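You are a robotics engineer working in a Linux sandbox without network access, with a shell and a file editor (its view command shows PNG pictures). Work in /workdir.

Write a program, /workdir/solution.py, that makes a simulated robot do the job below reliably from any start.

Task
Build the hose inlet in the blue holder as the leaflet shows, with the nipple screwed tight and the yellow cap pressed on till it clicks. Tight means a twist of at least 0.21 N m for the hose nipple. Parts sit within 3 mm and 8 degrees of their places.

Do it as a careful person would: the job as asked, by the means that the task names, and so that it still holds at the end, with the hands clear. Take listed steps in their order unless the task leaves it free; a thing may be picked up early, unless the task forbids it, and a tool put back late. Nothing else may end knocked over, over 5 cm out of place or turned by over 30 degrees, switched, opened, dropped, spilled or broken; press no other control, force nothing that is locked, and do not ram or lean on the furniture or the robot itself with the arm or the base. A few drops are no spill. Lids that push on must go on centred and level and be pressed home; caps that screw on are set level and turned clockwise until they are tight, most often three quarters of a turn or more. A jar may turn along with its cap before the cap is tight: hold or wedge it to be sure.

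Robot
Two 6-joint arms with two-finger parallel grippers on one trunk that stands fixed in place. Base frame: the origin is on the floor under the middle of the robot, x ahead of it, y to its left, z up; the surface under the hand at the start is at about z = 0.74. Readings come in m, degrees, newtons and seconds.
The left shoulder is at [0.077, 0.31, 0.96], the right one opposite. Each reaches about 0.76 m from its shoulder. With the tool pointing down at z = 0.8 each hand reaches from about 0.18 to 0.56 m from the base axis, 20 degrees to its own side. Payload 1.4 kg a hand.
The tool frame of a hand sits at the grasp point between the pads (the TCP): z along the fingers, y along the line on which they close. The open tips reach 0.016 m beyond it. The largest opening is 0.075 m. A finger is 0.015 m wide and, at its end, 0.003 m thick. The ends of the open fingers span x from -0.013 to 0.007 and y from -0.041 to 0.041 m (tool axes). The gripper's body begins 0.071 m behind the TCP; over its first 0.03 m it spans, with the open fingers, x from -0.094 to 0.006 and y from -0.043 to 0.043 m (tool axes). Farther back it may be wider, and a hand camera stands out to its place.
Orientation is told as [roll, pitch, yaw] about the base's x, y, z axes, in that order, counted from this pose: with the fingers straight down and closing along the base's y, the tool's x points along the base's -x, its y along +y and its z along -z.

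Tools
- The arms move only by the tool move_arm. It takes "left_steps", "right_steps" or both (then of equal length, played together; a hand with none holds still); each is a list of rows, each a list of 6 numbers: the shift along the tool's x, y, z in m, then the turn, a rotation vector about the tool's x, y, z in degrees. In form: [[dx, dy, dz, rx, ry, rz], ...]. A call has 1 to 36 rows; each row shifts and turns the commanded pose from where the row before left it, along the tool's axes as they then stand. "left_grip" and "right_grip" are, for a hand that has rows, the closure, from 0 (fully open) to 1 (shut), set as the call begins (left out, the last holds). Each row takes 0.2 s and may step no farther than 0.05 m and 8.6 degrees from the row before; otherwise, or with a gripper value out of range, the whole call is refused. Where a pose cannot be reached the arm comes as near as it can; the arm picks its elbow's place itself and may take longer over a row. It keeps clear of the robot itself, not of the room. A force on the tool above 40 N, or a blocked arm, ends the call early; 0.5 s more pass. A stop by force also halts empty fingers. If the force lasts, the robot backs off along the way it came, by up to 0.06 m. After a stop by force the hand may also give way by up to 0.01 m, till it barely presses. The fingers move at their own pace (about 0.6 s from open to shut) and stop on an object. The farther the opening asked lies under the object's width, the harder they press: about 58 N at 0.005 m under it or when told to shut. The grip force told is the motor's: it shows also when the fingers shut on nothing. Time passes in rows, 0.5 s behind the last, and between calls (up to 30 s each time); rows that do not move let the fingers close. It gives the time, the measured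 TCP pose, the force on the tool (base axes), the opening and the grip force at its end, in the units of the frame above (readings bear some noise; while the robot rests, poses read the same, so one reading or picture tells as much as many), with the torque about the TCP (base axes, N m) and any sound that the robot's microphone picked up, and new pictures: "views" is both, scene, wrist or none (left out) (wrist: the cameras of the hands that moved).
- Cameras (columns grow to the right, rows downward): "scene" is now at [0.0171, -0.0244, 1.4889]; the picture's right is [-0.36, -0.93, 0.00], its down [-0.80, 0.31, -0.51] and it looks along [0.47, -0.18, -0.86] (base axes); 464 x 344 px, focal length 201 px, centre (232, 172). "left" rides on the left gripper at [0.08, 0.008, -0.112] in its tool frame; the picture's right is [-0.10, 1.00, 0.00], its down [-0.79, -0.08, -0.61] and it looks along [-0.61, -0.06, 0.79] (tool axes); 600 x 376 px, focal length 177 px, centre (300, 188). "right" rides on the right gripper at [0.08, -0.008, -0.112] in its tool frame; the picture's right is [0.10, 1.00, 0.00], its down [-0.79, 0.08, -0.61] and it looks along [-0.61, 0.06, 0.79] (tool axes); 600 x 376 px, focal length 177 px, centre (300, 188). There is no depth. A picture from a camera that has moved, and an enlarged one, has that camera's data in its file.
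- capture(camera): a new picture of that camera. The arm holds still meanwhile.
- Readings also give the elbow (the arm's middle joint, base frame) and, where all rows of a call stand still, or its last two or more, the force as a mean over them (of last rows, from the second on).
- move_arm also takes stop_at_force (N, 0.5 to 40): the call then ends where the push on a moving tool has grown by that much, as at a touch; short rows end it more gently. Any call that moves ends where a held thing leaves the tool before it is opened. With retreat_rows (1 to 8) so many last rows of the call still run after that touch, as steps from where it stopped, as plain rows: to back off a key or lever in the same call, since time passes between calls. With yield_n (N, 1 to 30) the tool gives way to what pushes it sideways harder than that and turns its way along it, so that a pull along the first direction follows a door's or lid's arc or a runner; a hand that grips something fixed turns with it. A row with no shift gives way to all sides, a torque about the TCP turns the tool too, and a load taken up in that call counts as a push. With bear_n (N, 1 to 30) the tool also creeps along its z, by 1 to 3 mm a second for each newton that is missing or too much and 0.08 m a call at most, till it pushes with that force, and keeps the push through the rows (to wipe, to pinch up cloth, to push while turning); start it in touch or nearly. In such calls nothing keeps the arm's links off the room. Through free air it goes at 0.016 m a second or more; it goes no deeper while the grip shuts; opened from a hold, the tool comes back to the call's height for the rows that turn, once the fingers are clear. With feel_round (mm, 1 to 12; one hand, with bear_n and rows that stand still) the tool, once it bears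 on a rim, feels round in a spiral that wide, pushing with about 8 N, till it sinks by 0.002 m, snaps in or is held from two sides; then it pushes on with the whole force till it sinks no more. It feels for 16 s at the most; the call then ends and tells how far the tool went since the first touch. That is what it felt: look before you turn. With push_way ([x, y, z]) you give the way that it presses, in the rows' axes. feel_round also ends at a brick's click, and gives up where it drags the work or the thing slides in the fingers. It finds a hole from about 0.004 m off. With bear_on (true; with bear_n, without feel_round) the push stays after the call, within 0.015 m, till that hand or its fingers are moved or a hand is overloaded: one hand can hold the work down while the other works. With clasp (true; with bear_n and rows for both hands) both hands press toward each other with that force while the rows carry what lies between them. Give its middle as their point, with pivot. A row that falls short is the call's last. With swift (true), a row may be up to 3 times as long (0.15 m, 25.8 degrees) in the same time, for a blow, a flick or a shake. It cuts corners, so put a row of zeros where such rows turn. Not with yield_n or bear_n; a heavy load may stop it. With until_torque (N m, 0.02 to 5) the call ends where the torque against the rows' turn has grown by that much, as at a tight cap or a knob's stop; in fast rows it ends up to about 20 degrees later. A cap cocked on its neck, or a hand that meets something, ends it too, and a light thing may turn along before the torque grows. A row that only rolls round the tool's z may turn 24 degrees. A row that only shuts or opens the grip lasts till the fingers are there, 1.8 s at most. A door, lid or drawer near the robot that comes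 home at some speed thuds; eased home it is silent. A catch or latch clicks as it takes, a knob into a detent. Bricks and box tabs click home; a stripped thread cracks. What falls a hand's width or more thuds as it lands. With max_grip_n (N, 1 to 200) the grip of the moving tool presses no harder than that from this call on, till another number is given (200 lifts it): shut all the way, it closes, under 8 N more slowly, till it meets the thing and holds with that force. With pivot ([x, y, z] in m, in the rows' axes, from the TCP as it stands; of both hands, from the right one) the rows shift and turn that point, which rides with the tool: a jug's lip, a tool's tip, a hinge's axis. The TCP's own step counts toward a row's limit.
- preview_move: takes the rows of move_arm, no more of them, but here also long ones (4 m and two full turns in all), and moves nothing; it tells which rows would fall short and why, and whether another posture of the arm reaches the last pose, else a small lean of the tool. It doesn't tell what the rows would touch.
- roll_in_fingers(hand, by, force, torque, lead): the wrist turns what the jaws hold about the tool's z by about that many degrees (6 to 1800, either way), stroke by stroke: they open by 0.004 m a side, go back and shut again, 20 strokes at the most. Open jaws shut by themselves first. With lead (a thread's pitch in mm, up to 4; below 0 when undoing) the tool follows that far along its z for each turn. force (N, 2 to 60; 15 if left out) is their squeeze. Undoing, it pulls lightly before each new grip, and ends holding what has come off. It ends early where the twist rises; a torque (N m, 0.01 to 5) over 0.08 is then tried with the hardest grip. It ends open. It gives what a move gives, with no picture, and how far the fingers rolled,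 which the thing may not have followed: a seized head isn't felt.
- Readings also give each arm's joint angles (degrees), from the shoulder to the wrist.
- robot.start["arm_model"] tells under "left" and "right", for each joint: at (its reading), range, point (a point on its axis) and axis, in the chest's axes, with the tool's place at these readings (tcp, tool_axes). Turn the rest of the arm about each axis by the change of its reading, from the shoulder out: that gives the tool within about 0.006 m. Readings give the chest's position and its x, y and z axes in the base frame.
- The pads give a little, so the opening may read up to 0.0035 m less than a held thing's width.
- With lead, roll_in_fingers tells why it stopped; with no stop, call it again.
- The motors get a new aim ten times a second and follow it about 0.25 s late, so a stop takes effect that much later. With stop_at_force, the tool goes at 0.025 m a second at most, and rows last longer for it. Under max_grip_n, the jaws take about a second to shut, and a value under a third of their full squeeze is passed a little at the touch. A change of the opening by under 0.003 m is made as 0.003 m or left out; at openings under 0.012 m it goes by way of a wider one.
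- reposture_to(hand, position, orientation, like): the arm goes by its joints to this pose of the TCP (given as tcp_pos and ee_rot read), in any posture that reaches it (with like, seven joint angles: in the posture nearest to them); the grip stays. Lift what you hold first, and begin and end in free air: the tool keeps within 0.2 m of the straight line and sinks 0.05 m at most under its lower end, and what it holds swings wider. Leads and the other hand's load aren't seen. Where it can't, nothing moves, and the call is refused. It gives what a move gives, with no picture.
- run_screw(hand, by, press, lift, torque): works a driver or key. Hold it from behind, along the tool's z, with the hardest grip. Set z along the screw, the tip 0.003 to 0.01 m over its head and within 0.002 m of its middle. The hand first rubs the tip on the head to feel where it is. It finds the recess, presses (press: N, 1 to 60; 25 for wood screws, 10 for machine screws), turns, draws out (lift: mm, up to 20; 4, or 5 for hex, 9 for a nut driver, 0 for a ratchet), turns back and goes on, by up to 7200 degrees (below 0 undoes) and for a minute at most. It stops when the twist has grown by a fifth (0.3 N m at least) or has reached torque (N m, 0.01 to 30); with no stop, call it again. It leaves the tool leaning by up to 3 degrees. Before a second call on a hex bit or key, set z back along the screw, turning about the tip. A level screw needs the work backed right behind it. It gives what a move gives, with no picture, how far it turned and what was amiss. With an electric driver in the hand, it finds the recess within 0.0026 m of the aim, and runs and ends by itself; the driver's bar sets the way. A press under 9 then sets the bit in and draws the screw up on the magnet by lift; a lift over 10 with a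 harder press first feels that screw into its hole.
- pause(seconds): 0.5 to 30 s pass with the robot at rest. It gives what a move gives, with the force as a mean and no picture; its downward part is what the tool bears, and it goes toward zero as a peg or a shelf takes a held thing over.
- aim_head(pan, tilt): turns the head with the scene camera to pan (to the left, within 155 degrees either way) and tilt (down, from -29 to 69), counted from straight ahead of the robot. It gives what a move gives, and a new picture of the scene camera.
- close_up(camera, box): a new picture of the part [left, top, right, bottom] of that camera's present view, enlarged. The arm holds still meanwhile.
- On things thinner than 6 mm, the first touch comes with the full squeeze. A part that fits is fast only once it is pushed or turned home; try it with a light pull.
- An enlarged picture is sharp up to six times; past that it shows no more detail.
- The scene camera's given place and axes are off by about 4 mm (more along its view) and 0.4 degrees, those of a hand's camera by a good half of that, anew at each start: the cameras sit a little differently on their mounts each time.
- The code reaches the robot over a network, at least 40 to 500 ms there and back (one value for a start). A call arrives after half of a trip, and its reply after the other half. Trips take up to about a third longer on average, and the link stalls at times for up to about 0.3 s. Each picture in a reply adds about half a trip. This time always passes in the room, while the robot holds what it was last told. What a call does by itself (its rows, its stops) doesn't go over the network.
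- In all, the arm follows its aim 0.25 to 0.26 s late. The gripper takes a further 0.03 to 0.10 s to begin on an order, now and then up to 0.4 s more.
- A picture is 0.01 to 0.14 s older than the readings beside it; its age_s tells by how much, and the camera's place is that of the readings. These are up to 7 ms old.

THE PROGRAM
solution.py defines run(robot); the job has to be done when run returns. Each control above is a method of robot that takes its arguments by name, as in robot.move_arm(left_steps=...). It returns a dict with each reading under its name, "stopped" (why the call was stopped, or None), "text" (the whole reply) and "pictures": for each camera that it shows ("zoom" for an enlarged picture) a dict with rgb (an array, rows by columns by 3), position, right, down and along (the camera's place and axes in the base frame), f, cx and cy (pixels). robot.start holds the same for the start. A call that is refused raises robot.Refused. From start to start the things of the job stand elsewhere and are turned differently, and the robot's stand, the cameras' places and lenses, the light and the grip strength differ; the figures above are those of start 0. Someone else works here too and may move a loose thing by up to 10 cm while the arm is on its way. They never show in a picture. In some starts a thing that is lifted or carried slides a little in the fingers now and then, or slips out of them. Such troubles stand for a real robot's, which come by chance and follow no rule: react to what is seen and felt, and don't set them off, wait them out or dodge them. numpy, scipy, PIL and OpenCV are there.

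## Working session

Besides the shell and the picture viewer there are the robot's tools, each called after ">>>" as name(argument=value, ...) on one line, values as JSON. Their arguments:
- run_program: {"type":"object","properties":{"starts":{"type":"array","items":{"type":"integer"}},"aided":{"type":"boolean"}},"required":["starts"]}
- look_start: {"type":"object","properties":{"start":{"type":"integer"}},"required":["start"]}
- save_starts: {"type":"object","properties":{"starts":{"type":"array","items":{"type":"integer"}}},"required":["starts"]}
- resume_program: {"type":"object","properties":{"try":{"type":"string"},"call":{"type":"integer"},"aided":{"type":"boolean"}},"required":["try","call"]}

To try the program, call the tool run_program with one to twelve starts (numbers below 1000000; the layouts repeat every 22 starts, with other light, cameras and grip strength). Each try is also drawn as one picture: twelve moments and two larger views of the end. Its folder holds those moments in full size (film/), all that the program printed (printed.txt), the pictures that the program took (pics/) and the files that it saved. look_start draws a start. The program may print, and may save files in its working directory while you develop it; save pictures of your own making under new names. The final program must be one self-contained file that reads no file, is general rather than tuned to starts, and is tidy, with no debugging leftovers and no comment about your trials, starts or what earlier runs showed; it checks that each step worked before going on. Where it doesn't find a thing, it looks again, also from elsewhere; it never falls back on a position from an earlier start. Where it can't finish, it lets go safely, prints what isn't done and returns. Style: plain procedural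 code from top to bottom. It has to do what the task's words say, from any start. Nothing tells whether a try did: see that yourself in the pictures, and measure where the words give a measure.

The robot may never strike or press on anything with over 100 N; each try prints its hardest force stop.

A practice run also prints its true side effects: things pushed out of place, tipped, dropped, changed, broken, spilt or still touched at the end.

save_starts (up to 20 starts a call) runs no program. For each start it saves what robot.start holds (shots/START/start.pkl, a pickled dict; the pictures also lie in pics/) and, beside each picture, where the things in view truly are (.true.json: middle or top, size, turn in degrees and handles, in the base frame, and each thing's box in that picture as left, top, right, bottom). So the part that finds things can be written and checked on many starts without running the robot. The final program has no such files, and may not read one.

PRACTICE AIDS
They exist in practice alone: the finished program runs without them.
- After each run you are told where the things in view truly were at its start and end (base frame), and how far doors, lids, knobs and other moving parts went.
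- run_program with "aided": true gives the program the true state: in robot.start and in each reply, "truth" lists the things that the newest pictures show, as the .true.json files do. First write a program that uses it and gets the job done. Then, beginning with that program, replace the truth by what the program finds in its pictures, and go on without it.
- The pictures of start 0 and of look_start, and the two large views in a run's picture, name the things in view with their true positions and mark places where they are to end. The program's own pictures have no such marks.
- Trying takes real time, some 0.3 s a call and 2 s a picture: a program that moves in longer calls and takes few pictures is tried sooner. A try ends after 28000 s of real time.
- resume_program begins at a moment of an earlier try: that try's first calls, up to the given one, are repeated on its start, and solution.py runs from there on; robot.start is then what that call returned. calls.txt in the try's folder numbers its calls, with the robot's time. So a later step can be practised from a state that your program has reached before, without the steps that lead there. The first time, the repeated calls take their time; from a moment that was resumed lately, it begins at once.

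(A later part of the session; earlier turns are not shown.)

```bash
cd /workdir; sed -n 421,800p solution.py
```

```text
        cv2.fillConvexPoly(picture, np.round(corners * 8).astype(np.int32), 1, shift=3)
    return picture


def colour_mask(view, colour, covers):
    """1 where the picture has the colour, 0 where it has not, and between them where it is covered."""
    low, high = {'yellow': (0.1, 0.45), 'blue': (0.45, 0.8), 'red': (0.2, 0.4), 'grey': (-0.55, -0.3),
                 'white': (0.6, 0.9), 'dark': (0.5, 0.8)}[colour]
    level = tone(colour, view['rgb'])
    if colour in ('white', 'dark'):
        level -= np.median(level[tone('grey', view['rgb']) <= np.percentile(tone('grey', view['rgb']), 20)])
    mask = np.clip((level - low) / (high - low), 0, 1)
    return np.where(paint(mask.shape, [project(view, solid) for solid in covers]), np.float32(0.4), mask)


def match(view, mask, solids, poses, radius, level=True):
    """Slides the silhouette of each pose over the mask by up to radius, keeping its height or its distance.

    Returns (score, pose) pairs, best first; 1 means all of that colour inside and none around.
    """
    corners = np.vstack(solids)
    depth = carry(inv(view['eye']) @ poses[0], corners.mean(0))[2]
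    scale = min(1.0, 45 * depth / (view['f'] * norm(np.ptp(corners, axis=0))))
    mask = cv2.resize(mask, None, fx=scale, fy=scale, interpolation=cv2.INTER_AREA)
    slide, half = int(min(radius * view['f'] / depth, 600) * scale) + 1, 50
    results = []
    for pose in poses:
        centre = carry(pose, corners.mean(0))
        anchor = project(view, centre) * scale
        inside = paint((2 * half, 2 * half), [project(view, carry(pose, solid)) * scale - anchor + half
                                              for solid in solids])
        around = cv2.dilate(inside, np.ones((7, 7), np.uint8)) - cv2.dilate(inside, np.ones((3, 3), np.uint8))
        kernel = (inside / max(inside.sum(), 1) - around / max(around.sum(), 1)).astype(np.float32)
        window = cv2.warpAffine(mask, np.c_[np.eye(2), half + slide - anchor], (2 * (half + slide),) * 2)
        _, score, _, place = cv2.minMaxLoc(cv2.matchTemplate(window, kernel, cv2.TM_CCORR))
        uv = (anchor + place - slide) / scale
        if level:
            move = on_plane(view, uv, centre[2]) - centre
        else:
            move = view['eye'][:3, :2] @ (uv - anchor / scale) * depth / view['f']
        results.append((score, shift(*move) @ pose))
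    return sorted(results, key=lambda result: -result[0])


# ---------------------------------------------------------------- calibration
# One Kalman filter holds the holder's place, the error of each camera's mount, a shift of each
# arm and, for each joint, a fixed error and a small one (play) that changes when the joint moves.

SLOT = {'holder': slice(0, 3), 'scene': slice(3, 9),
        'left mount': slice(9, 15), 'left shift': slice(15, 18),
        'left fixed': slice(18, 24), 'left play': slice(24, 30),
        'right mount': slice(30, 36), 'right shift': slice(36, 39),
        'right fixed': slice(39, 45), 'right play': slice(45, 51)}
STATES = 51
PLAY = np.array([0.13, 0.1, 0.12, 0.18, 0.18, 0.18])


def start_calibration(start):
    arm = np.r_[spread(2.5, 0.25), 0.003, 0.003, 0.003, 0.6, 0.6, 0.8, 3.0, 2.0, 2.0, PLAY]
    S['state'] = np.zeros(STATES)
    S['covariance'] = np.diag(np.r_[1.0, 1.0, 90.0, spread(5, 0.4), arm, arm] ** 2)
    S.update(read={}, aim={}, joints={}, gap={}, mount={}, bracket={})
    note(start)
    for hand in SIDE:
        S['mount'][hand] = S['bracket'][hand] = inv(S['read'][hand]) @ told_eye(start['pictures'][hand])
        S['aim'][hand] = S['read'][hand]
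        # The joints' errors turn the hand far more than they shift it: the arm's shift makes up for them.
        q = joints_for(hand, hand_pose((0.35, 0.3 * SIDE[hand], 0.9), 0))
        coupling = np.eye(STATES)
        coupling[SLOT[hand + ' shift'], SLOT[hand + ' fixed']] = (
            tool_pose(hand, q) - tool_pose(hand, q + np.eye(6)))[:, :3, 3].T
        S['covariance'] = coupling @ S['covariance'] @ coupling.T


def note(reply):
    """Keeps the readings of a reply."""
    S['reply'] = reply
    heard = ' '.join(line for line in reply['text'].split('\n') if line.startswith('heard'))
    S['clicked'] |= 'snap' in heard or 'click' in heard
    for hand in SIDE:
        q = np.delete(reply[hand + '_joint angles'], 2)
        kept, loose = np.ones(STATES), SLOT[hand + ' play']
        kept[loose] = np.exp(-np.maximum(abs(q - S['joints'].get(hand, q)) - 0.1, 0) / 8)
        S['state'] *= kept
        S['covariance'] *= np.outer(kept, kept)
        S['covariance'][loose, loose] += np.diag(PLAY ** 2 * (1 - kept[loose] ** 2))
        roll, pitch, yaw = reply[hand + '_ee_rot']
        S['read'][hand] = shift(*reply[hand + '_tcp_pos']) @ turn(Z, yaw) @ turn(Y, pitch) @ turn(X, roll) @ DOWN
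        S['joints'][hand] = q
        S['gap'][hand] = reply[hand + '_finger_gap']
    return reply


def told_eye(picture):
    eye = shift(*picture['position'])
    eye[:3, :3] = Rotation.from_matrix(np.array([picture[k] for k in ('right', 'down', 'along')]).T).as_matrix()
    return eye


def joint_error(hand, state=None):
    state = S['state'] if state is None else state
    return state[SLOT[hand + ' fixed']] + state[SLOT[hand + ' play']]


def arm_shift(hand, state=None):
    return shift(*(S['state'] if state is None else state)[SLOT[hand + ' shift']])


def true_tool(hand, state=None):
    q = S['joints'][hand]
    moved = arm_shift(hand, state) @ tool_pose(hand, q + joint_error(hand, state))
    return moved @ inv(tool_pose(hand, q)) @ S['read'][hand]


def read_joints(hand, pose):
    """What the motors read when the tool truly has this pose."""
    return joints_for(hand, inv(arm_shift(hand)) @ pose) - joint_error(hand)


def true_mount(hand, state=None):
    return nudged(S['mount'][hand], (S['state'] if state is None else state)[SLOT[hand + ' mount']])


def true_eye(camera, state=None):
    if camera == 'scene':
        return nudged(S['head'], (S['state'] if state is None else state)[SLOT['scene']])
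    return true_tool(camera, state) @ true_mount(camera, state)


def holder_pose(state=None):
    x, y, yaw = (S['state'] if state is None else state)[SLOT['holder']]
    return shift(x, y, TABLE) @ turn(Z, yaw)


def learn(mismatch, information, least_noise):
    """Updates the filter so that mismatch(state), a measured pose against its model, vanishes."""
    noise = inv(information + 1e-3 * np.eye(6)) + np.diag(least_noise ** 2)
    before, covariance = S['state'], S['covariance']
    state = before
    for _ in range(2):
        miss = mismatch(state)
        slope = np.array([mismatch(state + 1e-5 * axis) - miss for axis in np.eye(STATES)]).T / 1e-5
        gain = covariance @ slope.T @ inv(slope @ covariance @ slope.T + noise)
        state = before - gain @ (miss + slope @ (before - state))
    keep = np.eye(STATES) - gain @ slope
    S['state'], S['covariance'] = state, keep @ covariance @ keep.T + gain @ noise @ gain.T


# ---------------------------------------------------------------- looking

def look(camera, point, width):
    """An enlarged picture that shows about width metres around the point."""
    lens = dict(S['lens'][camera], eye=true_eye(camera))
    size = np.array(lens['rgb'].shape[1::-1])
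    depth = max(carry(inv(lens['eye']), point)[2], 0.03)
    box = size * np.clip(lens['f'] * width / depth / size[1], 1 / 6, 1)
    corner = np.clip(project(lens, point) - box / 2, 0, size - box)
    reply = S['robot'].close_up(camera=camera, box=[int(round(v)) for v in np.r_[corner, corner + box]])
    view = dict(reply['pictures']['zoom'], camera=camera)
    if camera != 'scene':
        # The place that is told with a picture is steadier than the tool's reading.
        told, bracket = told_eye(view), S['bracket'][camera]
        S['bracket'][camera] = nudged(bracket, 0.35 * offset(inv(S['read'][camera]) @ told, bracket))
        S['read'][camera] = told @ inv(S['bracket'][camera])
    view['eye'] = true_eye(camera)
    return view


def hand_solids(hand, but=None):
    """What of the hand, and in it, may hide things from a camera."""
    solids = finger_solids(S['gap'][hand]) + [GRIPPER_BODY]
    if hand in S['held'] and S['held'][hand][0] != but:
        name, pose = S['held'][hand]
        solids += solids_at(name, pose)
    return [carry(true_tool(hand), solid) for solid in solids]


def everything():
    """The poses of all things that are known and not in a hand."""
    inlet = {name: holder_pose() @ pose for name, pose in S['built'].items()}
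    return {'holder': holder_pose(), **inlet, **S['things']}


def covers_for(view, name, pose, skip=()):
    """The solids that may hide a thing with this pose from the camera, or blur its outline."""
    covers = [] if view['camera'] == 'scene' else hand_solids(view['camera'], name)
    point, bottom = carry(pose, middle(name)), np.vstack(solids_at(name, pose))[:, 2].min()
    sight = (point - view['eye'][:3, 3]) * [1, 1, 0]
    for other, place in everything().items():
        blends = SHAPES[name][0][0] in ('grey', SHAPES[other][0][0])
        for solid in solids_at(other, place) if other != name and other not in skip else []:
            in_front = (solid.mean(0) - point) @ sight < 0 and solid[:, 2].max() > bottom + 0.002
            if (blends or in_front) and carry(inv(view['eye']), solid)[:, 2].min() > 0.02:
                covers.append(solid)
    return covers


def sight_holder(camera, rough=False):
    """Corrects the calibration by a picture of the holder; tells whether it was seen."""
    guess = holder_pose()
    view = look(camera, carry(guess, [0, 0, 0.015]), 0.17 if rough else 0.125)
    covers = [] if camera == 'scene' else hand_solids(camera)
    covers += [solid for name, pose in S['built'].items() for solid in solids_at(name, guess @ pose)]
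    if rough:
        guess = match(view, colour_mask(view, 'blue', covers), [NEST], [guess], 0.05)[0][1]
    reaches = WIDE if rough else MEDIUM
    pose, quality, information = fit(view, SHAPES['holder'], guess, doubt_about(guess, 10, 5), covers, reaches)
    if quality < 0.6:
        return not rough and sight_holder(camera, rough=True)
    seen = inv(view['eye']) @ pose
    learn(lambda state: offset(true_eye(camera, state) @ seen, holder_pose(state)), information, spread(0.1, 0.06))
    return True


def sight_fingers(hand):
    """Finds where the hand's camera sits by the outline of the open fingers."""
    view = look(hand, carry(true_tool(hand), [0, 0, -0.008]), 0.1)
    view['eye'] = true_mount(hand)
    shape = [('black', finger_solids(S['gap'][hand]), [block((-95, 20), (-90, 90), (-120, -50))])]
    pose, quality, information = fit(view, shape, np.eye(4), doubt_about(np.eye(4), 3, 0.3), (), WIDE)
    if quality < 0.7:
        return False
    seen = inv(view['eye']) @ pose
    learn(lambda state: offset(true_mount(hand, state) @ seen, np.eye(4)), information, spread(0.15, 0.15))
    return True


# ---------------------------------------------------------------- finding things

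# These parts are not round, and mirror their surroundings so that their outlines have gaps.
BRASS = 'elbow', 'nipple'
# The things that are left out when a picture is searched for a colour, since they show it too.
MISTAKEN_FOR = {'yellow': ('elbow', 'nipple', 'cap'), 'dark': ('elbow', 'nipple', 'cap')}


def on_bench(points):
    return (abs(points[..., 0] - 0.52) < 0.36) & (abs(points[..., 1] + 0.03) < 0.6)


def supports(view, name, uv, above):
    """The places on which a thing may rest whose point that far above its foot is at this pixel, the highest first."""
    tops = [('holder', 0.008, 0.055, 0.038), ('board', 0.01, 0.083, 0.028), ('holder', 0.02, 0.012, 0.012),
            ('holder', 0.032, 0.02, 0.02)]
    if name == 'gasket':
        tops.append(('board', 0.02, 0.005, 0.005))
    if 'elbow' in S['built']:
        tops.append(('holder', 0.1 if 'nipple' in S['built'] else 0.059, 0.012, 0.012))
    known = everything()
    places, bench = [], True
    for other, height, length, width in tops:
        if other in known and name != 'board':
            x, y, _ = on_plane(view, uv, TABLE + height + above)
            inset = ([length, width] - abs(carry(inv(known[other]), [x, y, TABLE])[:2])).min()
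            bench &= inset < 0.012
            places = [(x, y, TABLE + height)] + places if inset > -0.004 else places
    x, y, _ = on_plane(view, uv, TABLE + above)
    return places[:1 if view['camera'] == 'scene' else 3] + [(x, y, TABLE)] * int(bench)


def stands_level(name, pose):
    return abs(pose[2, :3] if name == 'elbow' else pose[2, 2:3]).max() > 0.999


def doubt_of(name, pose):
    """How far a resting thing may be from its guess; one that is not level may lean on something."""
    lean = 0.7 if stands_level(name, pose) else 7
    return doubt_about(pose, (10, 10, 3), (lean, lean, 12), shift(*carry(pose, middle(name))))


def shown(view, name, pose, covers=()):
    """How many points of the thing's outline are in sight."""
    return sum(len(patch[1]) for patch in outline(view, SHAPES[name], pose, covers))


def credible(view, name, pose, covers):
    """Whether a fitted pose leaves enough of the thing in sight, and keeps it out of the holder's walls."""
    room = distance_to('holder', holder_pose(), np.vstack(solids_at(name, pose))).min()
    return shown(view, name, pose, covers) > 0.3 * shown(view, name, pose) and room > -0.0035


def find(view, name, ways):
    """Searches the whole picture for a thing at rest in one of these ways. Returns (quality, pose) pairs."""
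    size = np.array(view['rgb'].shape[1::-1])
    found = []
    for colour, solids, _ in SHAPES[name][:2]:
        covers = [solid for other, pose in everything().items() if other != name for solid in solids_at(other, pose)
                  if other == 'leaflet' or colour == 'grey' or other in MISTAKEN_FOR.get(colour, ())]
        covers += [] if view['camera'] == 'scene' else hand_solids(view['camera'])
        covers = [solid for solid in covers if carry(inv(view['eye']), solid)[:, 2].min() > 0.02]
        mask = colour_mask(view, colour, covers)
        _, _, boxes, centres = cv2.connectedComponentsWithStats((mask > 0.5).astype(np.uint8))
        span = np.ptp(np.vstack(solids), axis=0)
        guesses = []
        for (left, top, width, height, area), uv in zip(boxes[1:], centres[1:]):
            point = on_plane(view, uv, TABLE + 0.01)
            pixel = carry(inv(view['eye']), point)[2] / view['f']
            cut_off = min(left, top, *(size - [left + width, top + height])) < 8
            if cut_off or not on_bench(point) or not 0.12 < area * pixel ** 2 / (span[1] * span.max()) < 6:
                continue
            for place in supports(view, name, uv, min(np.vstack(solids)[:, 2].mean(), 0.013)):
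                poses = [pose for lean in ways for pose in resting(name, lean, place, yaws_of(name, lean))
                         if not faces_away(view, solids, pose)]
                if poses:
                    guesses += match(view, mask, solids, poses, 0.008 + 0.3 * max(width, height) * pixel)[:8]
        for score, guess in sorted(guesses, key=lambda result: -result[0])[:10]:
            uv = project(view, np.vstack(solids_at(name, guess)))
            if score > 0.35 and uv.min() > 0 and (uv < size).all():
                hiding = covers_for(view, name, guess)
                reaches = NARROW if np.ptp(uv, axis=0).max() < 80 else MEDIUM
                pose, quality, _ = fit(view, SHAPES[name], guess, doubt_of(name, guess), hiding, reaches)
                if credible(view, name, pose, hiding):
                    # A round part looks alike in two leans, of which the upright one is likelier.
                    quality = 0.6 * quality + 0.4 * score + 0.03 * (name not in BRASS and guess[2, 2] > 0.999)
                    found.append((quality, pose))
    return found


def find_fixtures():
    """Turns the head to the bench and finds the leaflet and the holder."""
    for pan, tilt in ((-3, 58), (-20, 50), (15, 50)):
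        picture = note(S['robot'].aim_head(pan=pan, tilt=tilt))['pictures']['scene']
        S['lens']['scene'], S['head'] = picture, told_eye(picture)
        view = look('scene', np.array([0.65, -0.05, 0.8]), 0.9)
        mask = colour_mask(view, 'white', [])
        place = 0.68, -0.05, TABLE
        for radius in (0.3, 0.06):
            poses = shift(*place) @ turn(Z, np.arange(-125, -54, 5))
            score, pose = match(view, mask, SHAPES['leaflet'][0][1], poses, radius)[0]
            place = pose[:3, 3]
        doubt = doubt_about(pose, (20, 20, 1), (0.5, 0.5, 5))
        S['things']['leaflet'] = fit(view, SHAPES['leaflet'], pose, doubt)[0]
        mask = colour_mask(view, 'blue', solids_at('leaflet', S['things']['leaflet']))
        pose = match(view, mask, [NEST], [shift(0.5, -0.05, TABLE) @ turn(Z, -90)], 0.4)[0][1]
        for yaw in (-90, -65, -115, -40, -140):
            S['state'][SLOT['holder']] = pose[0, 3], pose[1, 3], yaw
            if score > 0.3 and sight_holder('scene', rough=True):
                return
    raise Trouble('the holder and the leaflet were not found')


def survey(names, width=0.2):
    """Looks for the things with the head's camera, first where they were last seen, then all over the bench.

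    Returns the best guess at each of them as (quality, pose).
    """
    before = {name: S['things'].pop(name) for name in names if name in S['things']}
    last = [carry(pose, middle(name)) for name, pose in before.items()]
    grid = [np.array([x, y, TABLE]) for x in (0.55, 0.39, 0.71, 0.24) for y in np.arange(-0.59, 0.5, 0.18)]
    grid.sort(key=lambda point: norm((point[:2] - [0.47, -0.05]) * [2, 1]))
    best = {name: (0.0, None) for name in names}
    seen = []
    for point in last + grid:
        wanted = [name for name in names if name not in S['things']]
        if not wanted:
            break
        if any(norm(point - other) < 0.07 for other in seen):
            continue
        seen.append(point)
        view = look('scene', point, width)
        for name in wanted:
            best[name] = best_of([best[name]] + find(view, name, LEANS[name]))
            if best[name][0] > 0.72:
                S['things'][name] = best[name][1]
    S['things'] = {**before, **S['things']}
    return best


def survey_all():
    survey(['board'], 0.55)
    return survey([name for name in ORDER if name not in S['built']])


# ---------------------------------------------------------------- keeping clear

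FACES = {name: [np.unique(ConvexHull(solid).equations.round(5), axis=0) for solid in solids]
         for name, solids in SOLIDS.items()}


def extent(name):
    return norm(np.vstack(SOLIDS[name]) - middle(name), axis=1).max()
```

```bash
cd /workdir; sed -n 801,1085p solution.py
```

```text
def distance_to(name, pose, points, horizon=0.1):
    """About how far the points are from the thing; no more than the horizon is told."""
    local = carry(inv(pose), points)
    near = norm(local - middle(name), axis=-1) < extent(name) + horizon
    distance = np.full(near.shape, horizon)
    for faces in FACES[name]:
        distance[near] = np.minimum(distance[near], (local[near] @ faces[:, :3].T + faces[:, 3]).max(1))
    return distance


def finger_balls(gap):
    """Points on both fingers, each with a margin that grows toward the root: rows (x, y, z, radius)."""
    balls = []
    for z in (14.7, 10.7, 4, -4, -12, -23, -36, -51):
        back, front, inner, outer = (np.interp(-z, -FINGER[:, 0], column) for column in FINGER.T[1:])
        for x in np.linspace(back, front, int((front - back) / 11) + 2):
            thickness = np.interp(x, (back, front), (inner + 1.5, outer))
            balls += [(x, side * (500 * gap + y), z, (14.7 - z) / 15) for side in (-1, 1) for y in (inner, thickness)]
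    return np.array(balls) / 1000


def hand_balls(gap):
    rack = [(x, y * (500 * gap + 16), -74, 19) for x in (-89, -61, -33, -5) for y in (-1, 0, 1)]
    body = [(-44, 0, z, 38) for z in (-105, -140, -175)] + [(86, 0, -124, 30), (40, 0, -131, 16)]
    return np.vstack([finger_balls(gap), np.array(rack + body) / 1000])


def clearance(hand, poses, gap, skip=(), load=None):
    """For each tool pose: the room between hand or load and the things, and above the bench."""
    balls = hand_balls(gap)
    if load:
        balls = np.vstack([balls] + [np.r_[solid.mean(0), norm(solid - solid.mean(0), axis=1).max()]
                                     for solid in solids_at(*load)])
    roll = turn(Z, SIDE[hand] * joints_for(hand, poses)[:, 5])
    wrist = carry(poses @ shift(*-WRIST_TO_TCP) @ roll, [[-0.08, 0, 0], [0, 0, -WRIST]])
    points = np.concatenate([carry(poses, balls[:, :3]), wrist], 1)
    radii = np.r_[balls[:, 3], 0.048, 0.055]
    own_base = np.maximum(points[..., 0] - 0.25, points[..., 2] - TABLE - 0.06)
    mast = norm(points[..., :2], axis=-1) - 0.13
    room = np.minimum((np.minimum(own_base, mast) - radii).min(1), 0.04)
    for name, pose in everything().items():
        if name not in skip:
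            margin = 0.01 * (name == 'leaflet')
            room = np.minimum(room, (distance_to(name, pose, points) - radii - margin).min(1))
    return room, (points[..., 2] - radii).min(1) - TABLE


# ---------------------------------------------------------------- moving

def rows_through(aim, poses):
    """The rows of move_arm that lead through the poses, rounded as the robot takes them, and where they end."""
    rows = []
    for pose in poses:
        step = offset(inv(aim) @ pose, np.eye(4))
        move, rotation = step[:3].round(4), np.degrees(step[3:]).round(2)
        rows.append([*move.tolist(), *rotation.tolist()])
        aim = aim @ nudged(np.eye(4), np.r_[move, np.radians(rotation)])
    return rows, aim


def straight(start, end, pace=0.012):
    change = offset(end, start)
    count = int(max(norm(change[:3]) / pace, np.degrees(norm(change[3:])) / 6)) + 1
    return [nudged(start, change * (k + 1) / count) for k in range(count)]


def by_joints(hand, start, end, pace=0.025):
    """Tool poses on the way from one set of joint angles to another."""
    count = 1
    while True:
        poses = tool_pose(hand, np.linspace(start, end, count + 1))
        steps = inv(poses[:-1]) @ poses[1:]
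        cosines = (np.trace(steps[:, :3, :3], axis1=1, axis2=2) - 1) / 2
        if norm(steps[:, :3, 3], axis=1).max() < pace and cosines.min() > np.cos(np.radians(7)):
            return list(poses[1:])
        count += 1 + count // 8


def halted(reply):
    return bool(reply['stopped']) or 'out of reach' in reply['text']


def play(hand, poses, **options):
    """Commands the poses (as the motors count them) in turn, and notices if a held part is lost."""
    while poses:
        rows, aim = rows_through(S['aim'][hand], tool_pose(hand, joints_for(hand, np.array(poses[:36]))))
        try:
            reply = S['robot'].move_arm(**{hand + '_steps': rows}, **options)
        except S['robot'].Refused as refusal:
            raise Trouble(str(refusal))
        S['aim'][hand], poses = aim, poses[36:]
        if halted(note(reply)):
            S['aim'][hand] = S['read'][hand]
            break
    if hand in S['held'] and not holding(hand):
        name, pose = S['held'].pop(hand)
        S['last'][name] = carry(true_tool(hand) @ pose, middle(name))
        raise Slip('the ' + name + ' slipped from the fingers')
    return reply


def holding(hand):
    return -0.006 < S['gap'][hand] - S['width'] < 0.003


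def as_read(hand, pose):
    return tool_pose(hand, read_joints(hand, pose))


def travel(hand, goal):
    """Takes the hand through the air to the goal, by a detour where things are in the way."""
    for _ in range(3):
        # An arm that was blocked may have dropped its command without telling.
        if norm(lead_of(hand)[:3]) > 0.025:
            S['aim'][hand] = S['read'][hand]
        start = true_tool(hand)
        best = -np.inf, None
        for up, back in ((0, 0), (0.03, 0), (0.06, 0.02), (0.03, 0.07), (0.1, 0.06), (0.06, 0.14), (0.15, 0.15)):
            stops = [shift(*(up * Z + back * carry(turn(Z, heading(pose[:3, 3] - shoulder(hand))), -X))) @ pose
                     for pose in (start, goal)]
            stops = np.array([start] + stops * bool(up) + [goal])
            joints = np.clip(read_joints(hand, stops), LOWEST + 1, HIGHEST - 1)
            path = np.array([pose for a, b in zip(joints, joints[1:]) for pose in by_joints(hand, a, b)])
            truly = arm_shift(hand) @ tool_pose(hand, joints_for(hand, path) + joint_error(hand))
            room = np.minimum(*clearance(hand, np.r_[[start], truly], S['gap'][hand], load=S['held'].get(hand)))
            spare = room.min() - min(0.018, room[0] - 0.002, room[-1] - 0.002)
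            best = best_of([best, (spare, list(path))])
            if spare >= 0:
                break
        if best[0] < -0.014:
            raise Trouble('there is no free way for the ' + hand + ' hand')
        reply = play(hand, straight(S['aim'][hand], best[1][0], 0.03) + best[1][1:])
        if not reply['stopped'] and norm(offset(goal, true_tool(hand))[:3]) < 0.02:
            return
    raise Trouble('the ' + hand + ' hand does not get where it should')


def is_at(hand, goal, across, along):
    """Whether the tool is at the goal, within these tolerances sideways and in height."""
    miss = offset(goal, true_tool(hand))
    return norm(miss[:2]) < across and abs(miss[2]) < along and norm(miss[3:]) < max(0.02, 20 * across)


def lead_of(hand):
    """How far the command lies beyond the tool."""
    return offset(S['aim'][hand], S['read'][hand])


def most_lead(hand):
    """A lead beyond this means that something is in the way; a stretched arm is softer."""
    return 0.012 * max(1, 2 * norm((true_tool(hand)[:3, 3] - shoulder(hand))[:2])) ** 2


def relax(hand):
    """Takes back the lead, so that nothing springs when the fingers open."""
    play(hand, straight(S['aim'][hand], S['read'][hand], 0.004))


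def settle(hand, goal, across, along, tries=20):
    """Works the tool onto the goal against the joints' friction; tells whether it got there."""
    first_lead = lead_of(hand)
    for _ in range(tries):
        if is_at(hand, goal, across, along):
            return True
        miss = offset(goal, true_tool(hand))
        if is_at(hand, goal, 0.001, 0.002) or norm(miss[3:]) < 0.02 and is_at(hand, goal, 0.002, 0.003):
            # The last bit is made with the wrist, whose joints stick least.
            aside = miss[:3] * [0.5, 0.5, 0]
            change = np.r_[aside + Z * 0.5 * miss[2] * (abs(miss[2]) > 0.7 * along), np.cross(aside, Z) / 0.2]
        else:
            change = miss * max(0.6, 1 - 0.0015 / norm(miss[:3]))
        reply = play(hand, straight(S['aim'][hand], nudged(S['aim'][hand], change), 0.005))
        if halted(reply) or norm((lead_of(hand) - first_lead)[:3]) > most_lead(hand):
            break
    return is_at(hand, goal, across, along)


def rise(hand, height):
    """Lifts the tool straight up, as far as it reaches."""
    while leeway(hand, shift(z=height) @ true_tool(hand)) < 1 and height > 0.015:
        height -= 0.005
    start = true_tool(hand)
    settle(hand, shift(z=min(height, 0.008)) @ start, 0.003, 0.003, 2)
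    settle(hand, shift(z=height) @ start, 0.004, 0.004, 1)


def pressing(hand, tool, force):
    """The command under which the soft joints push the finger tips straight down with this force."""
    q = read_joints(hand, tool)
    levers = (carry(tool_pose(hand, q + 0.001 * np.eye(6)), [TIP])[:, 0, 2]
              - carry(tool_pose(hand, q), TIP)[2]) / np.radians(0.001)
    return tool_pose(hand, q - force * levers / STIFFNESS)


def bear_down(hand, tool, forces, depth):
    """Presses down at this pose with each force in turn, until a cap clicks or the tool has sunk that deep."""
    lead = lead_of(hand) * [1, 1, 0, 0, 0, 0]
    for force in forces:
        command = pressing(hand, tool, force)
        reply = play(hand, straight(S['aim'][hand], nudged(command, lead), 0.004))
        astray = offset(true_tool(hand), tool) - BENDING * offset(command, pressing(hand, tool, 0))
        if S['clicked'] or halted(reply) or norm(astray[:2]) > 0.006 or astray[2] < -depth:
            break
        lead[:2] -= 0.4 * astray[:2]
    if not halted(reply):
        play(hand, straight(S['aim'][hand], as_read(hand, tool), 0.006))


def set_gap(hand, gap, force=200):
    closure = float(np.clip(1 - gap / 0.075, 0, 1))
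    return play(hand, [S['aim'][hand]], **{hand + '_grip': closure}, max_grip_n=force)


def parking(hand):
    return hand_pose((0.2, 0.55 * SIDE[hand], 0.97), 45 * SIDE[hand])


def park(but=None):
    for hand in SIDE:
        if hand != but and norm(offset(parking(hand), true_tool(hand))[:3]) > 0.05:
            travel(hand, parking(hand))


def viewpoint(hand, point, yaw, tilt, back, out=0.0):
    """A free tool pose that looks at the point, as near to the wanted one as the arm can reach."""
    azimuth = heading(point - shoulder(hand))
    poses = np.array([hand_pose(point, azimuth + yaw * (1 - more / 60), tilt + more) @ shift(out, 0, -back - farther)
                      for farther in (0, 0.03, 0.07) for more in range(0, 45, 5)])
    usable = (leeway(hand, poses) > 4) & (np.minimum(*clearance(hand, poses, S['gap'][hand])) > 0.015)
    return poses[usable][0] if usable.any() else None


def overlook(point, elevation, distance, bearing=0):
    """Brings a hand's camera to look at the point from about that elevation and bearing.

    Returns the hand, or None if neither can do so.
    """
    hands = sorted(SIDE, key=lambda hand: norm(point - shoulder(hand)) + 0.2 * norm(point - true_tool(hand)[:3, 3]))
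    for lower, farther in ((0, 0), (0, 0.04), (8, 0.02), (16, 0.04), (24, 0.08)):
        for hand in hands:
            azimuth = heading(point - shoulder(hand))
            mount = true_mount(hand)
            poses = np.array([turn(Z, azimuth) @ turn(Y, -pitch) @ turn(X, lean) @ DOWN @ turn(Z, roll)
                              for pitch in range(-10, 51, 10) for lean in (-25, 0, 25) for roll in range(-90, 91, 30)])
            sight = carry(turn(Z, azimuth + bearing) @ turn(Y, elevation - lower), -X) * (distance + farther)
            poses[:, :3, 3] = point + sight - poses[:, :3, :3] @ mount[:3, 3]
            seen = carry(inv(poses @ mount), [point])[:, 0]
            slant = seen[:, :2] / np.maximum(seen[:, 2:], 1e-3)
            poses = poses[(abs(slant[:, 0]) < 0.9) & (abs(slant[:, 1] + 0.3) < 0.42) & (leeway(hand, poses) > 5)]
            if len(poses):
                room, height = clearance(hand, poses, S['gap'][hand])
                poses = poses[(room > 0.02) & (height > 0.06)]
            if len(poses):
                park(but=hand)
                travel(hand, poses[norm(joints_for(hand, poses) - S['joints'][hand], axis=1).argmin()])
                return hand
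    return None


def calibrate(hand):
    """Looks at the holder from several postures, which tells the errors of the arm's joints."""
    sightings, fingers = 0, False
    for yaw, tilt, back, out in ((0, 15, 0.1, 0.06), (75, 20, 0.08, 0.04), (30, 35, 0.07, 0),
                                 (-75, 20, 0.08, 0.04), (-20, 0, 0.08, 0.09)):
        goal = viewpoint(hand, carry(holder_pose(), [0, 0, 0.02]), yaw, tilt, back, out)
        if goal is not None:
            travel(hand, goal)
            fingers = fingers or sight_fingers(hand)
            sightings += sight_holder(hand, rough=sightings < 2)
    park()
    if sightings < 3 or not fingers:
        raise Trouble('the ' + hand + ' arm could not be calibrated')


# ---------------------------------------------------------------- choosing grips
# A grip is the tool's pose in the part's frame. A station is a pose of the part, given as all the
# poses that amount to the same. Where no grip suits both ends, the part is set down on the way.

SPINS = np.arange(0, 360, 15)
HOVER = 0.045
ACROSS, ENDWISE = [np.eye(4)], [turn(X, 90), turn(X, -90)]
# Where a part may be taken, best first: (height on its axis, width, whether with the very tips, turns of the hand).
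HOLDS = {'elbow': [(36, 25, False, turn(Z, SPINS)), (12, 26, False, turn(Z, SPINS[::12])),
```

View /workdir/dev/sockets_058.png

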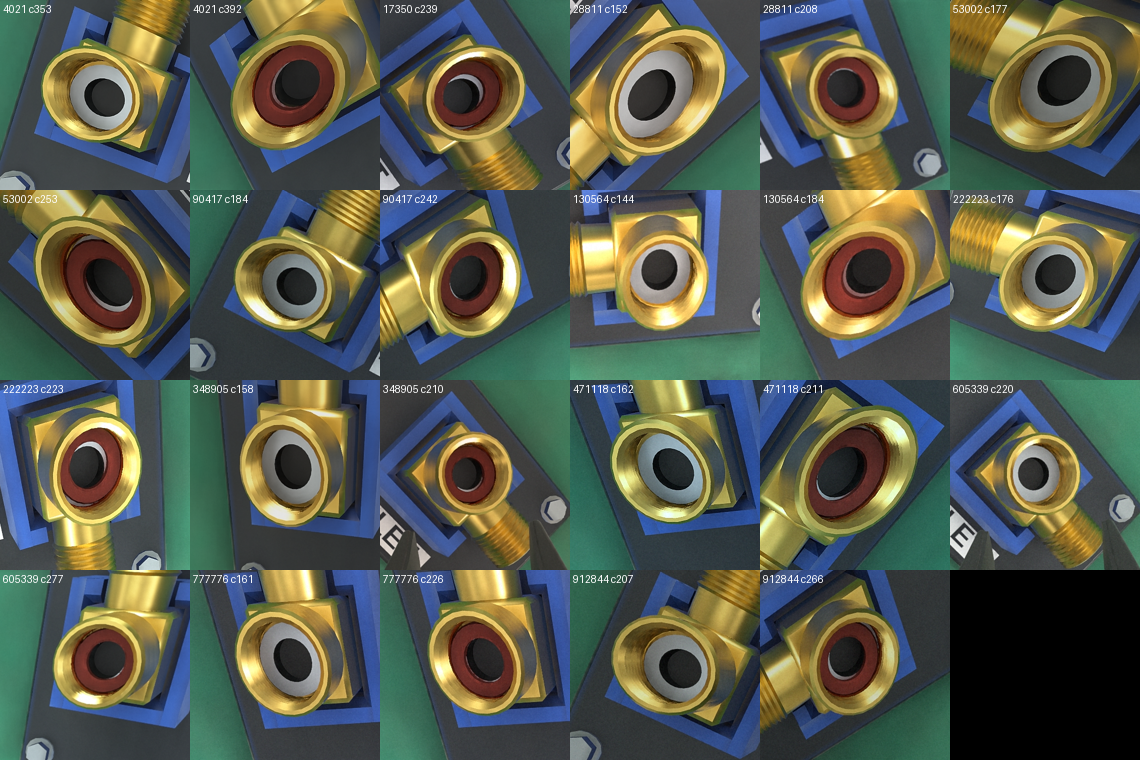

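>>> run_program(starts=[132,133,134,135,136,137,138,139,140,143,144,147])

```text
start 132: the program ran to its end; ended at 740 s after 555 calls; force stops 0; side effects: none; picture: runs/059_start132/film.png
truly, at the start (base frame, m): inlet elbow middle [0.29, -0.135, 0.761], turned 155.0 degrees; mesh strainer middle [0.514, -0.152, 0.747], turned 26.0 degrees; fibre gasket middle [0.456, 0.179, 0.761], turned -129.0 degrees; hose nipple middle [0.426, -0.035, 0.753], turned 34.0 degrees; dust cap middle [0.523, 0.05, 0.75], turned -175.0 degrees; inlet parts board middle [0.456, 0.179, 0.751], turned -129.0 degrees
truly, at the end (base frame, m): inlet elbow middle [0.5, -0.063, 0.781], turned -92.0 degrees; mesh strainer middle [0.5, -0.05, 0.783], turned 35.0 degrees; hose nipple middle [0.5, -0.05, 0.819], turned -83.0 degrees; dust cap middle [0.5, -0.05, 0.838], turned 171.0 degrees
Done: elbow into the holder
Done: strainer into the elbow
Done: gasket onto the strainer
The nipple is tightened to about 0.41 N m.
Done: nipple screwed tight
Done: cap pressed on

start 133: the program ran to its end; ended at 740 s after 518 calls; force stops 0; side effects: none; picture: runs/059_start133/film.png
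truly, at the start (base frame, m): inlet elbow middle [0.436, -0.133, 0.761], turned 6.0 degrees; mesh strainer middle [0.519, 0.075, 0.747], turned -54.0 degrees; fibre gasket middle [0.453, 0.225, 0.761], turned -93.0 degrees; hose nipple middle [0.592, 0.094, 0.753], turned 118.0 degrees; dust cap middle [0.329, 0.039, 0.75], turned -76.0 degrees; inlet parts board middle [0.453, 0.225, 0.751], turned -93.0 degrees; leaflet middle [0.748, -0.024, 0.873], turned -93.0 degrees
truly, at the end (base frame, m): inlet elbow middle [0.45, -0.013, 0.781], turned -92.0 degrees; mesh strainer middle [0.451, -0.001, 0.783], turned -72.0 degrees; fibre gasket middle [0.451, 0.0, 0.792], turned -131.0 degrees; hose nipple middle [0.45, 0.0, 0.819], turned -50.0 degrees; dust cap middle [0.45, 0.0, 0.838], turned -119.0 degrees
Done: elbow into the holder
Done: strainer into the elbow
Done: gasket onto the strainer
The nipple is tightened to about 0.40 N m.
Done: nipple screwed tight
Done: cap pressed on

start 134: the program ran to its end; ended at 753 s after 523 calls; force stops 0; side effects: none; picture: runs/059_start134/film.png
truly, at the start (base frame, m): inlet elbow middle [0.512, -0.115, 0.761], turned 78.0 degrees; mesh strainer middle [0.571, -0.092, 0.747], turned 23.0 degrees; fibre gasket middle [0.354, 0.09, 0.761], turned -91.0 degrees; hose nipple middle [0.574, 0.178, 0.753], turned 48.0 degrees; dust cap middle [0.6, -0.017, 0.75], turned -152.0 degrees; inlet parts board middle [0.354, 0.09, 0.751], turned -91.0 degrees
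truly, at the end (base frame, m): inlet elbow middle [0.45, -0.013, 0.781], turned -92.0 degrees; fibre gasket middle [0.45, 0.0, 0.792], turned 39.0 degrees; hose nipple middle [0.45, 0.0, 0.819], turned -55.0 degrees; dust cap middle [0.45, 0.0, 0.838], turned -138.0 degrees
Done: elbow into the holder
Done: strainer into the elbow
Done: gasket onto the strainer
Trying again: the nipple slipped from the fingers
The nipple is tightened to about 0.40 N m.
Done: nipple screwed tight
Done: cap pressed on

start 135: the program ran to its end; ended at 920 s after 515 calls; force stops 0; side effects: none; picture: runs/059_start135/film.png
truly, at the start (base frame, m): inlet elbow middle [0.666, -0.138, 0.761], turned -6.0 degrees; mesh strainer middle [0.461, -0.112, 0.747], turned -88.0 degrees; fibre gasket middle [0.435, 0.068, 0.761], turned -124.0 degrees; hose nipple middle [0.498, 0.104, 0.756], turned -151.0 degrees; dust cap middle [0.497, -0.227, 0.75], turned -169.0 degrees; inlet parts board middle [0.434, 0.068, 0.751], turned -124.0 degrees
truly, at the end (base frame, m): inlet elbow middle [0.55, -0.113, 0.781], turned -92.0 degrees; mesh strainer middle [0.551, -0.1, 0.783], turned -117.0 degrees; fibre gasket middle [0.55, -0.1, 0.792], turned -127.0 degrees; hose nipple middle [0.55, -0.1, 0.819], turned -156.0 degrees; dust cap middle [0.55, -0.1, 0.838], turned 159.0 degrees
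Done: elbow into the holder
Done: strainer into the elbow
Done: gasket onto the strainer
The nipple is tightened to about 0.42 N m.
Done: nipple screwed tight
Done: cap pressed on

start 136: the program ran to its end; ended at 845 s after 550 calls; force stops 0; side effects: none; picture: runs/059_start136/film.png
truly, at the start (base frame, m): inlet elbow middle [0.516, -0.06, 0.761], turned -27.0 degrees; hose nipple middle [0.587, 0.089, 0.753], turned 131.0 degrees; dust cap middle [0.529, 0.101, 0.75], turned 164.0 degrees; inlet parts board middle [0.531, 0.283, 0.751], turned -62.0 degrees
truly, at the end (base frame, m): inlet elbow middle [0.449, 0.037, 0.781], turned -93.0 degrees; hose nipple middle [0.45, 0.05, 0.819], turned 70.0 degrees; dust cap middle [0.45, 0.05, 0.838], turned 175.0 degrees
Done: elbow into the holder
Done: strainer into the elbow
Done: gasket onto the strainer
Trying again: the nipple slipped from the fingers
The nipple is tightened to about 0.41 N m.
Done: nipple screwed tight
Done: cap pressed on

start 137: the program ran to its end; ended at 770 s after 537 calls; force stops 0; side effects: none; picture: runs/059_start137/film.png
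truly, at the start (base frame, m): inlet elbow middle [0.59, -0.183, 0.761], turned -70.0 degrees; mesh strainer middle [0.487, 0.106, 0.747], turned -26.0 degrees; fibre gasket middle [0.45, 0.22, 0.761], turned -128.0 degrees; hose nipple middle [0.596, -0.06, 0.753], turned -25.0 degrees; dust cap middle [0.47, -0.248, 0.75], turned -108.0 degrees; inlet parts board middle [0.45, 0.22, 0.751], turned -128.0 degrees
truly, at the end (base frame, m): inlet elbow middle [0.5, -0.012, 0.781], turned -91.0 degrees; mesh strainer middle [0.501, 0.0, 0.783], turned -34.0 degrees; fibre gasket middle [0.5, 0.001, 0.792], turned -151.0 degrees; hose nipple middle [0.5, 0.0, 0.819], turned -5.0 degrees; dust cap middle [0.5, 0.0, 0.839], turned -33.0 degrees
Done: elbow into the holder
Done: strainer into the elbow
Done: gasket onto the strainer
The nipple is tightened to about 0.40 N m.
Done: nipple screwed tight
Done: cap pressed on

start 138: the program ran to its end; ended at 780 s after 596 calls; force stops 0; side effects: none; picture: runs/059_start138/film.png
truly, at the start (base frame, m): inlet elbow middle [0.637, -0.389, 0.761], turned 169.0 degrees; mesh strainer middle [0.503, -0.161, 0.747], turned -162.0 degrees; fibre gasket middle [0.488, 0.174, 0.761], turned -100.0 degrees; hose nipple middle [0.377, 0.125, 0.753], turned 109.0 degrees; dust cap middle [0.344, -0.131, 0.75], turned 37.0 degrees; inlet parts board middle [0.488, 0.174, 0.751], turned -100.0 degrees; leaflet middle [0.695, -0.082, 0.873], turned -91.0 degrees
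truly, at the end (base frame, m): inlet elbow middle [0.449, -0.063, 0.781], turned -93.0 degrees; hose nipple middle [0.45, -0.05, 0.819], turned 100.0 degrees; dust cap middle [0.45, -0.05, 0.838], turned 85.0 degrees
Trying again: the elbow slipped from the fingers
Trying again: the elbow slipped from the fingers
Done: elbow into the holder
Done: strainer into the elbow
Done: gasket onto the strainer
The nipple is tightened to about 0.40 N m.
Done: nipple screwed tight
Done: cap pressed on

start 139: the program ran to its end; ended at 742 s after 525 calls; force stops 0; side effects: none; picture: runs/059_start139/film.png
truly, at the start (base frame, m): inlet elbow middle [0.418, -0.337, 0.761], turned -27.0 degrees; mesh strainer middle [0.334, 0.023, 0.747], turned -176.0 degrees; fibre gasket middle [0.527, 0.132, 0.761], turned -88.0 degrees; hose nipple middle [0.613, 0.143, 0.753], turned -175.0 degrees; dust cap middle [0.497, -0.269, 0.75], turned 65.0 degrees; leaflet middle [0.695, -0.147, 0.873], turned -94.0 degrees; inlet parts board middle [0.527, 0.132, 0.751], turned -88.0 degrees
truly, at the end (base frame, m): inlet elbow middle [0.499, -0.063, 0.781], turned -92.0 degrees; mesh strainer middle [0.5, -0.05, 0.783], turned 120.0 degrees; hose nipple middle [0.5, -0.05, 0.819], turned 128.0 degrees; dust cap middle [0.5, -0.05, 0.839], turned 95.0 degrees
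Done: elbow into the holder
Done: strainer into the elbow
Done: gasket onto the strainer
The nipple is tightened to about 0.42 N m.
Done: nipple screwed tight
Done: cap pressed on

start 140: the program ran to its end; ended at 681 s after 537 calls; force stops 0; side effects: none; picture: runs/059_start140/film.png
truly, at the start (base frame, m): inlet elbow middle [0.594, -0.101, 0.761], turned -180.0 degrees; mesh strainer middle [0.394, -0.131, 0.747], turned 85.0 degrees; hose nipple middle [0.64, -0.013, 0.753], turned -121.0 degrees; dust cap middle [0.529, -0.203, 0.75], turned 31.0 degrees; inlet parts board middle [0.488, 0.128, 0.751], turned -122.0 degrees
truly, at the end (base frame, m): inlet elbow middle [0.499, -0.063, 0.781], turned -93.0 degrees; mesh strainer middle [0.5, -0.05, 0.783], turned 142.0 degrees; hose nipple middle [0.5, -0.05, 0.819], turned 131.0 degrees; dust cap middle [0.5, -0.05, 0.838], turned 47.0 degrees
Done: elbow into the holder
Done: strainer into the elbow
Done: gasket onto the strainer
The nipple is tightened to about 0.41 N m.
Done: nipple screwed tight
Done: cap pressed on

start 143: the program ran to its end; ended at 967 s after 555 calls; force stops 0; side effects: none; picture: runs/059_start143/film.png
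truly, at the start (base frame, m): inlet elbow middle [0.655, -0.065, 0.761], turned 28.0 degrees; mesh strainer middle [0.396, -0.119, 0.747], turned -55.0 degrees; fibre gasket middle [0.397, 0.0, 0.761], turned -122.0 degrees; hose nipple middle [0.451, 0.184, 0.753], turned -21.0 degrees; dust cap middle [0.444, -0.211, 0.75], turned -29.0 degrees; inlet parts board middle [0.397, 0.0, 0.751], turned -122.0 degrees
truly, at the end (base frame, m): inlet elbow middle [0.5, -0.112, 0.781], turned -92.0 degrees; mesh strainer middle [0.5, -0.1, 0.783], turned 1.0 degrees; fibre gasket middle [0.5, -0.1, 0.792], turned -90.0 degrees; hose nipple middle [0.5, -0.1, 0.819], turned 100.0 degrees; dust cap middle [0.5, -0.1, 0.838], turned -75.0 degrees
Done: elbow into the holder
Done: strainer into the elbow
Done: gasket onto the strainer
The nipple is tightened to about 0.39 N m.
Done: nipple screwed tight
Done: cap pressed on

start 144: the program ran to its end; ended at 843 s after 561 calls; force stops 0; side effects: none; picture: runs/059_start144/film.png
truly, at the start (base frame, m): inlet elbow middle [0.312, -0.205, 0.761], turned -32.0 degrees; mesh strainer middle [0.563, -0.055, 0.747], turned 0.0 degrees; fibre gasket middle [0.348, 0.035, 0.761], turned -68.0 degrees; hose nipple middle [0.38, -0.161, 0.753], turned 14.0 degrees; dust cap middle [0.392, -0.391, 0.75], turned -19.0 degrees; inlet parts board middle [0.348, 0.035, 0.751], turned -68.0 degrees; leaflet middle [0.739, -0.281, 0.873], turned -88.0 degrees
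truly, at the end (base frame, m): inlet elbow middle [0.45, -0.163, 0.781], turned -92.0 degrees; mesh strainer middle [0.45, -0.15, 0.783], turned 57.0 degrees; fibre gasket middle [0.45, -0.151, 0.792], turned -139.0 degrees; hose nipple middle [0.45, -0.15, 0.819], turned -76.0 degrees; dust cap middle [0.45, -0.15, 0.838], turned 5.0 degrees
Done: elbow into the holder
Done: strainer into the elbow
Done: gasket onto the strainer
The nipple is tightened to about 0.40 N m.
Done: nipple screwed tight
Trying again: the cap slipped from the fingers
Done: cap pressed on

start 147: the program ran to its end; ended at 708 s after 506 calls; force stops 0; side effects: none; picture: runs/059_start147/film.png
truly, at the start (base frame, m): inlet elbow middle [0.4, -0.145, 0.761], turned -104.0 degrees; mesh strainer middle [0.55, -0.045, 0.747], turned -58.0 degrees; fibre gasket middle [0.337, 0.251, 0.761], turned -106.0 degrees; hose nipple middle [0.501, 0.036, 0.754], turned -94.0 degrees; dust cap middle [0.458, -0.214, 0.75], turned -129.0 degrees; inlet parts board middle [0.337, 0.251, 0.751], turned -106.0 degrees; leaflet middle [0.725, 0.011, 0.873], turned -78.0 degrees
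truly, at the end (base frame, m): inlet elbow middle [0.449, 0.037, 0.781], turned -92.0 degrees; fibre gasket middle [0.449, 0.051, 0.792], turned -66.0 degrees; hose nipple middle [0.45, 0.05, 0.819], turned 173.0 degrees; dust cap middle [0.45, 0.05, 0.838], turned -159.0 degrees; inlet parts board middle [0.336, 0.251, 0.751], turned -106.0 degrees
Done: elbow into the holder
Done: strainer into the elbow
Done: gasket onto the strainer
The nipple is tightened to about 0.41 N m.
Done: nipple screwed tight
Done: cap pressed on
```

```bash
cd /workdir; python dev/sockets.py 059 | cut -c1-60
```

```text
runs/059_start132 [222, 284]
runs/059_start133 [154]
runs/059_start134 [161, 213]
runs/059_start135 [156, 201]
runs/059_start136 [159, 212, 309, 313, 320]
runs/059_start137 [164, 214]
runs/059_start138 [209, 268, 353, 357, 365]
runs/059_start139 [178, 244]
runs/059_start140 [172, 250]
runs/059_start143 [209, 258, 312, 316]
runs/059_start144 [220, 271, 276]
runs/059_start147 [193, 233, 278, 284, 290]
```

View /workdir/dev/sockets_059.png

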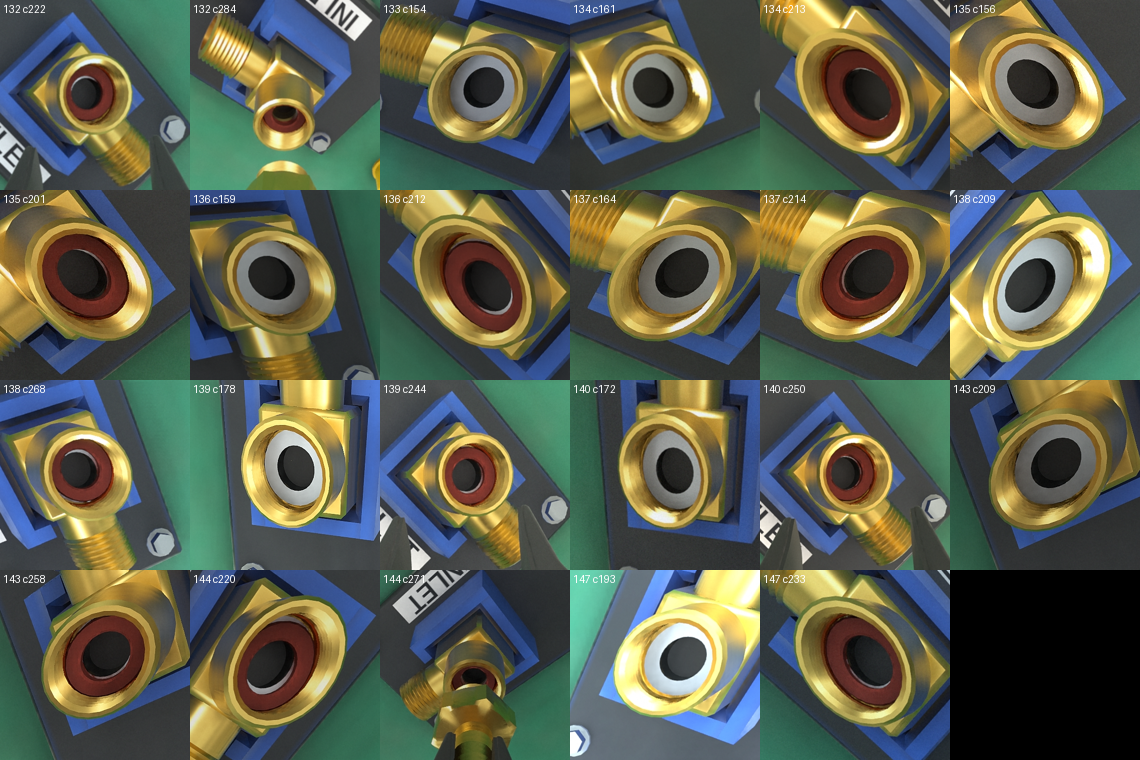

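```bash
cd /workdir; for r in 057_start20 058_start4021 059_start147; do cmp solution.py runs/$r/solution.py && echo "same as $r"; done; grep -nE "open\(|pickle|imread|imwrite|truth|trace_|^import|^from" solution.py; cat runs/05[789]_*/printed.txt | sed 's/about .*/about X/' | sort | uniq -c; grep -l "slipped" runs/05[789]_*/printed.txt | wc -l; cat runs/05[789]_*/printed.txt | grep -o "0\.[0-9]* N m" | sort | sed -n '1p;$p'
```

```text
same as 057_start20
same as 058_start4021
same as 059_start147
7:import cv2
8:import numpy as np
9:from numpy.linalg import inv, norm
10:from scipy.spatial import ConvexHull
11:from scipy.spatial.transform import Rotation
     36 Done: cap pressed on
     36 Done: elbow into the holder
     36 Done: gasket onto the strainer
     36 Done: nipple screwed tight
     36 Done: strainer into the elbow
     36 The nipple is tightened to about X
      1 Trying again: the cap slipped from the fingers
      4 Trying again: the elbow slipped from the fingers
      3 Trying again: the nipple slipped from the fingers
      2 Trying again: the strainer slipped from the fingers
9
0.39 N m
0.47 N m
```

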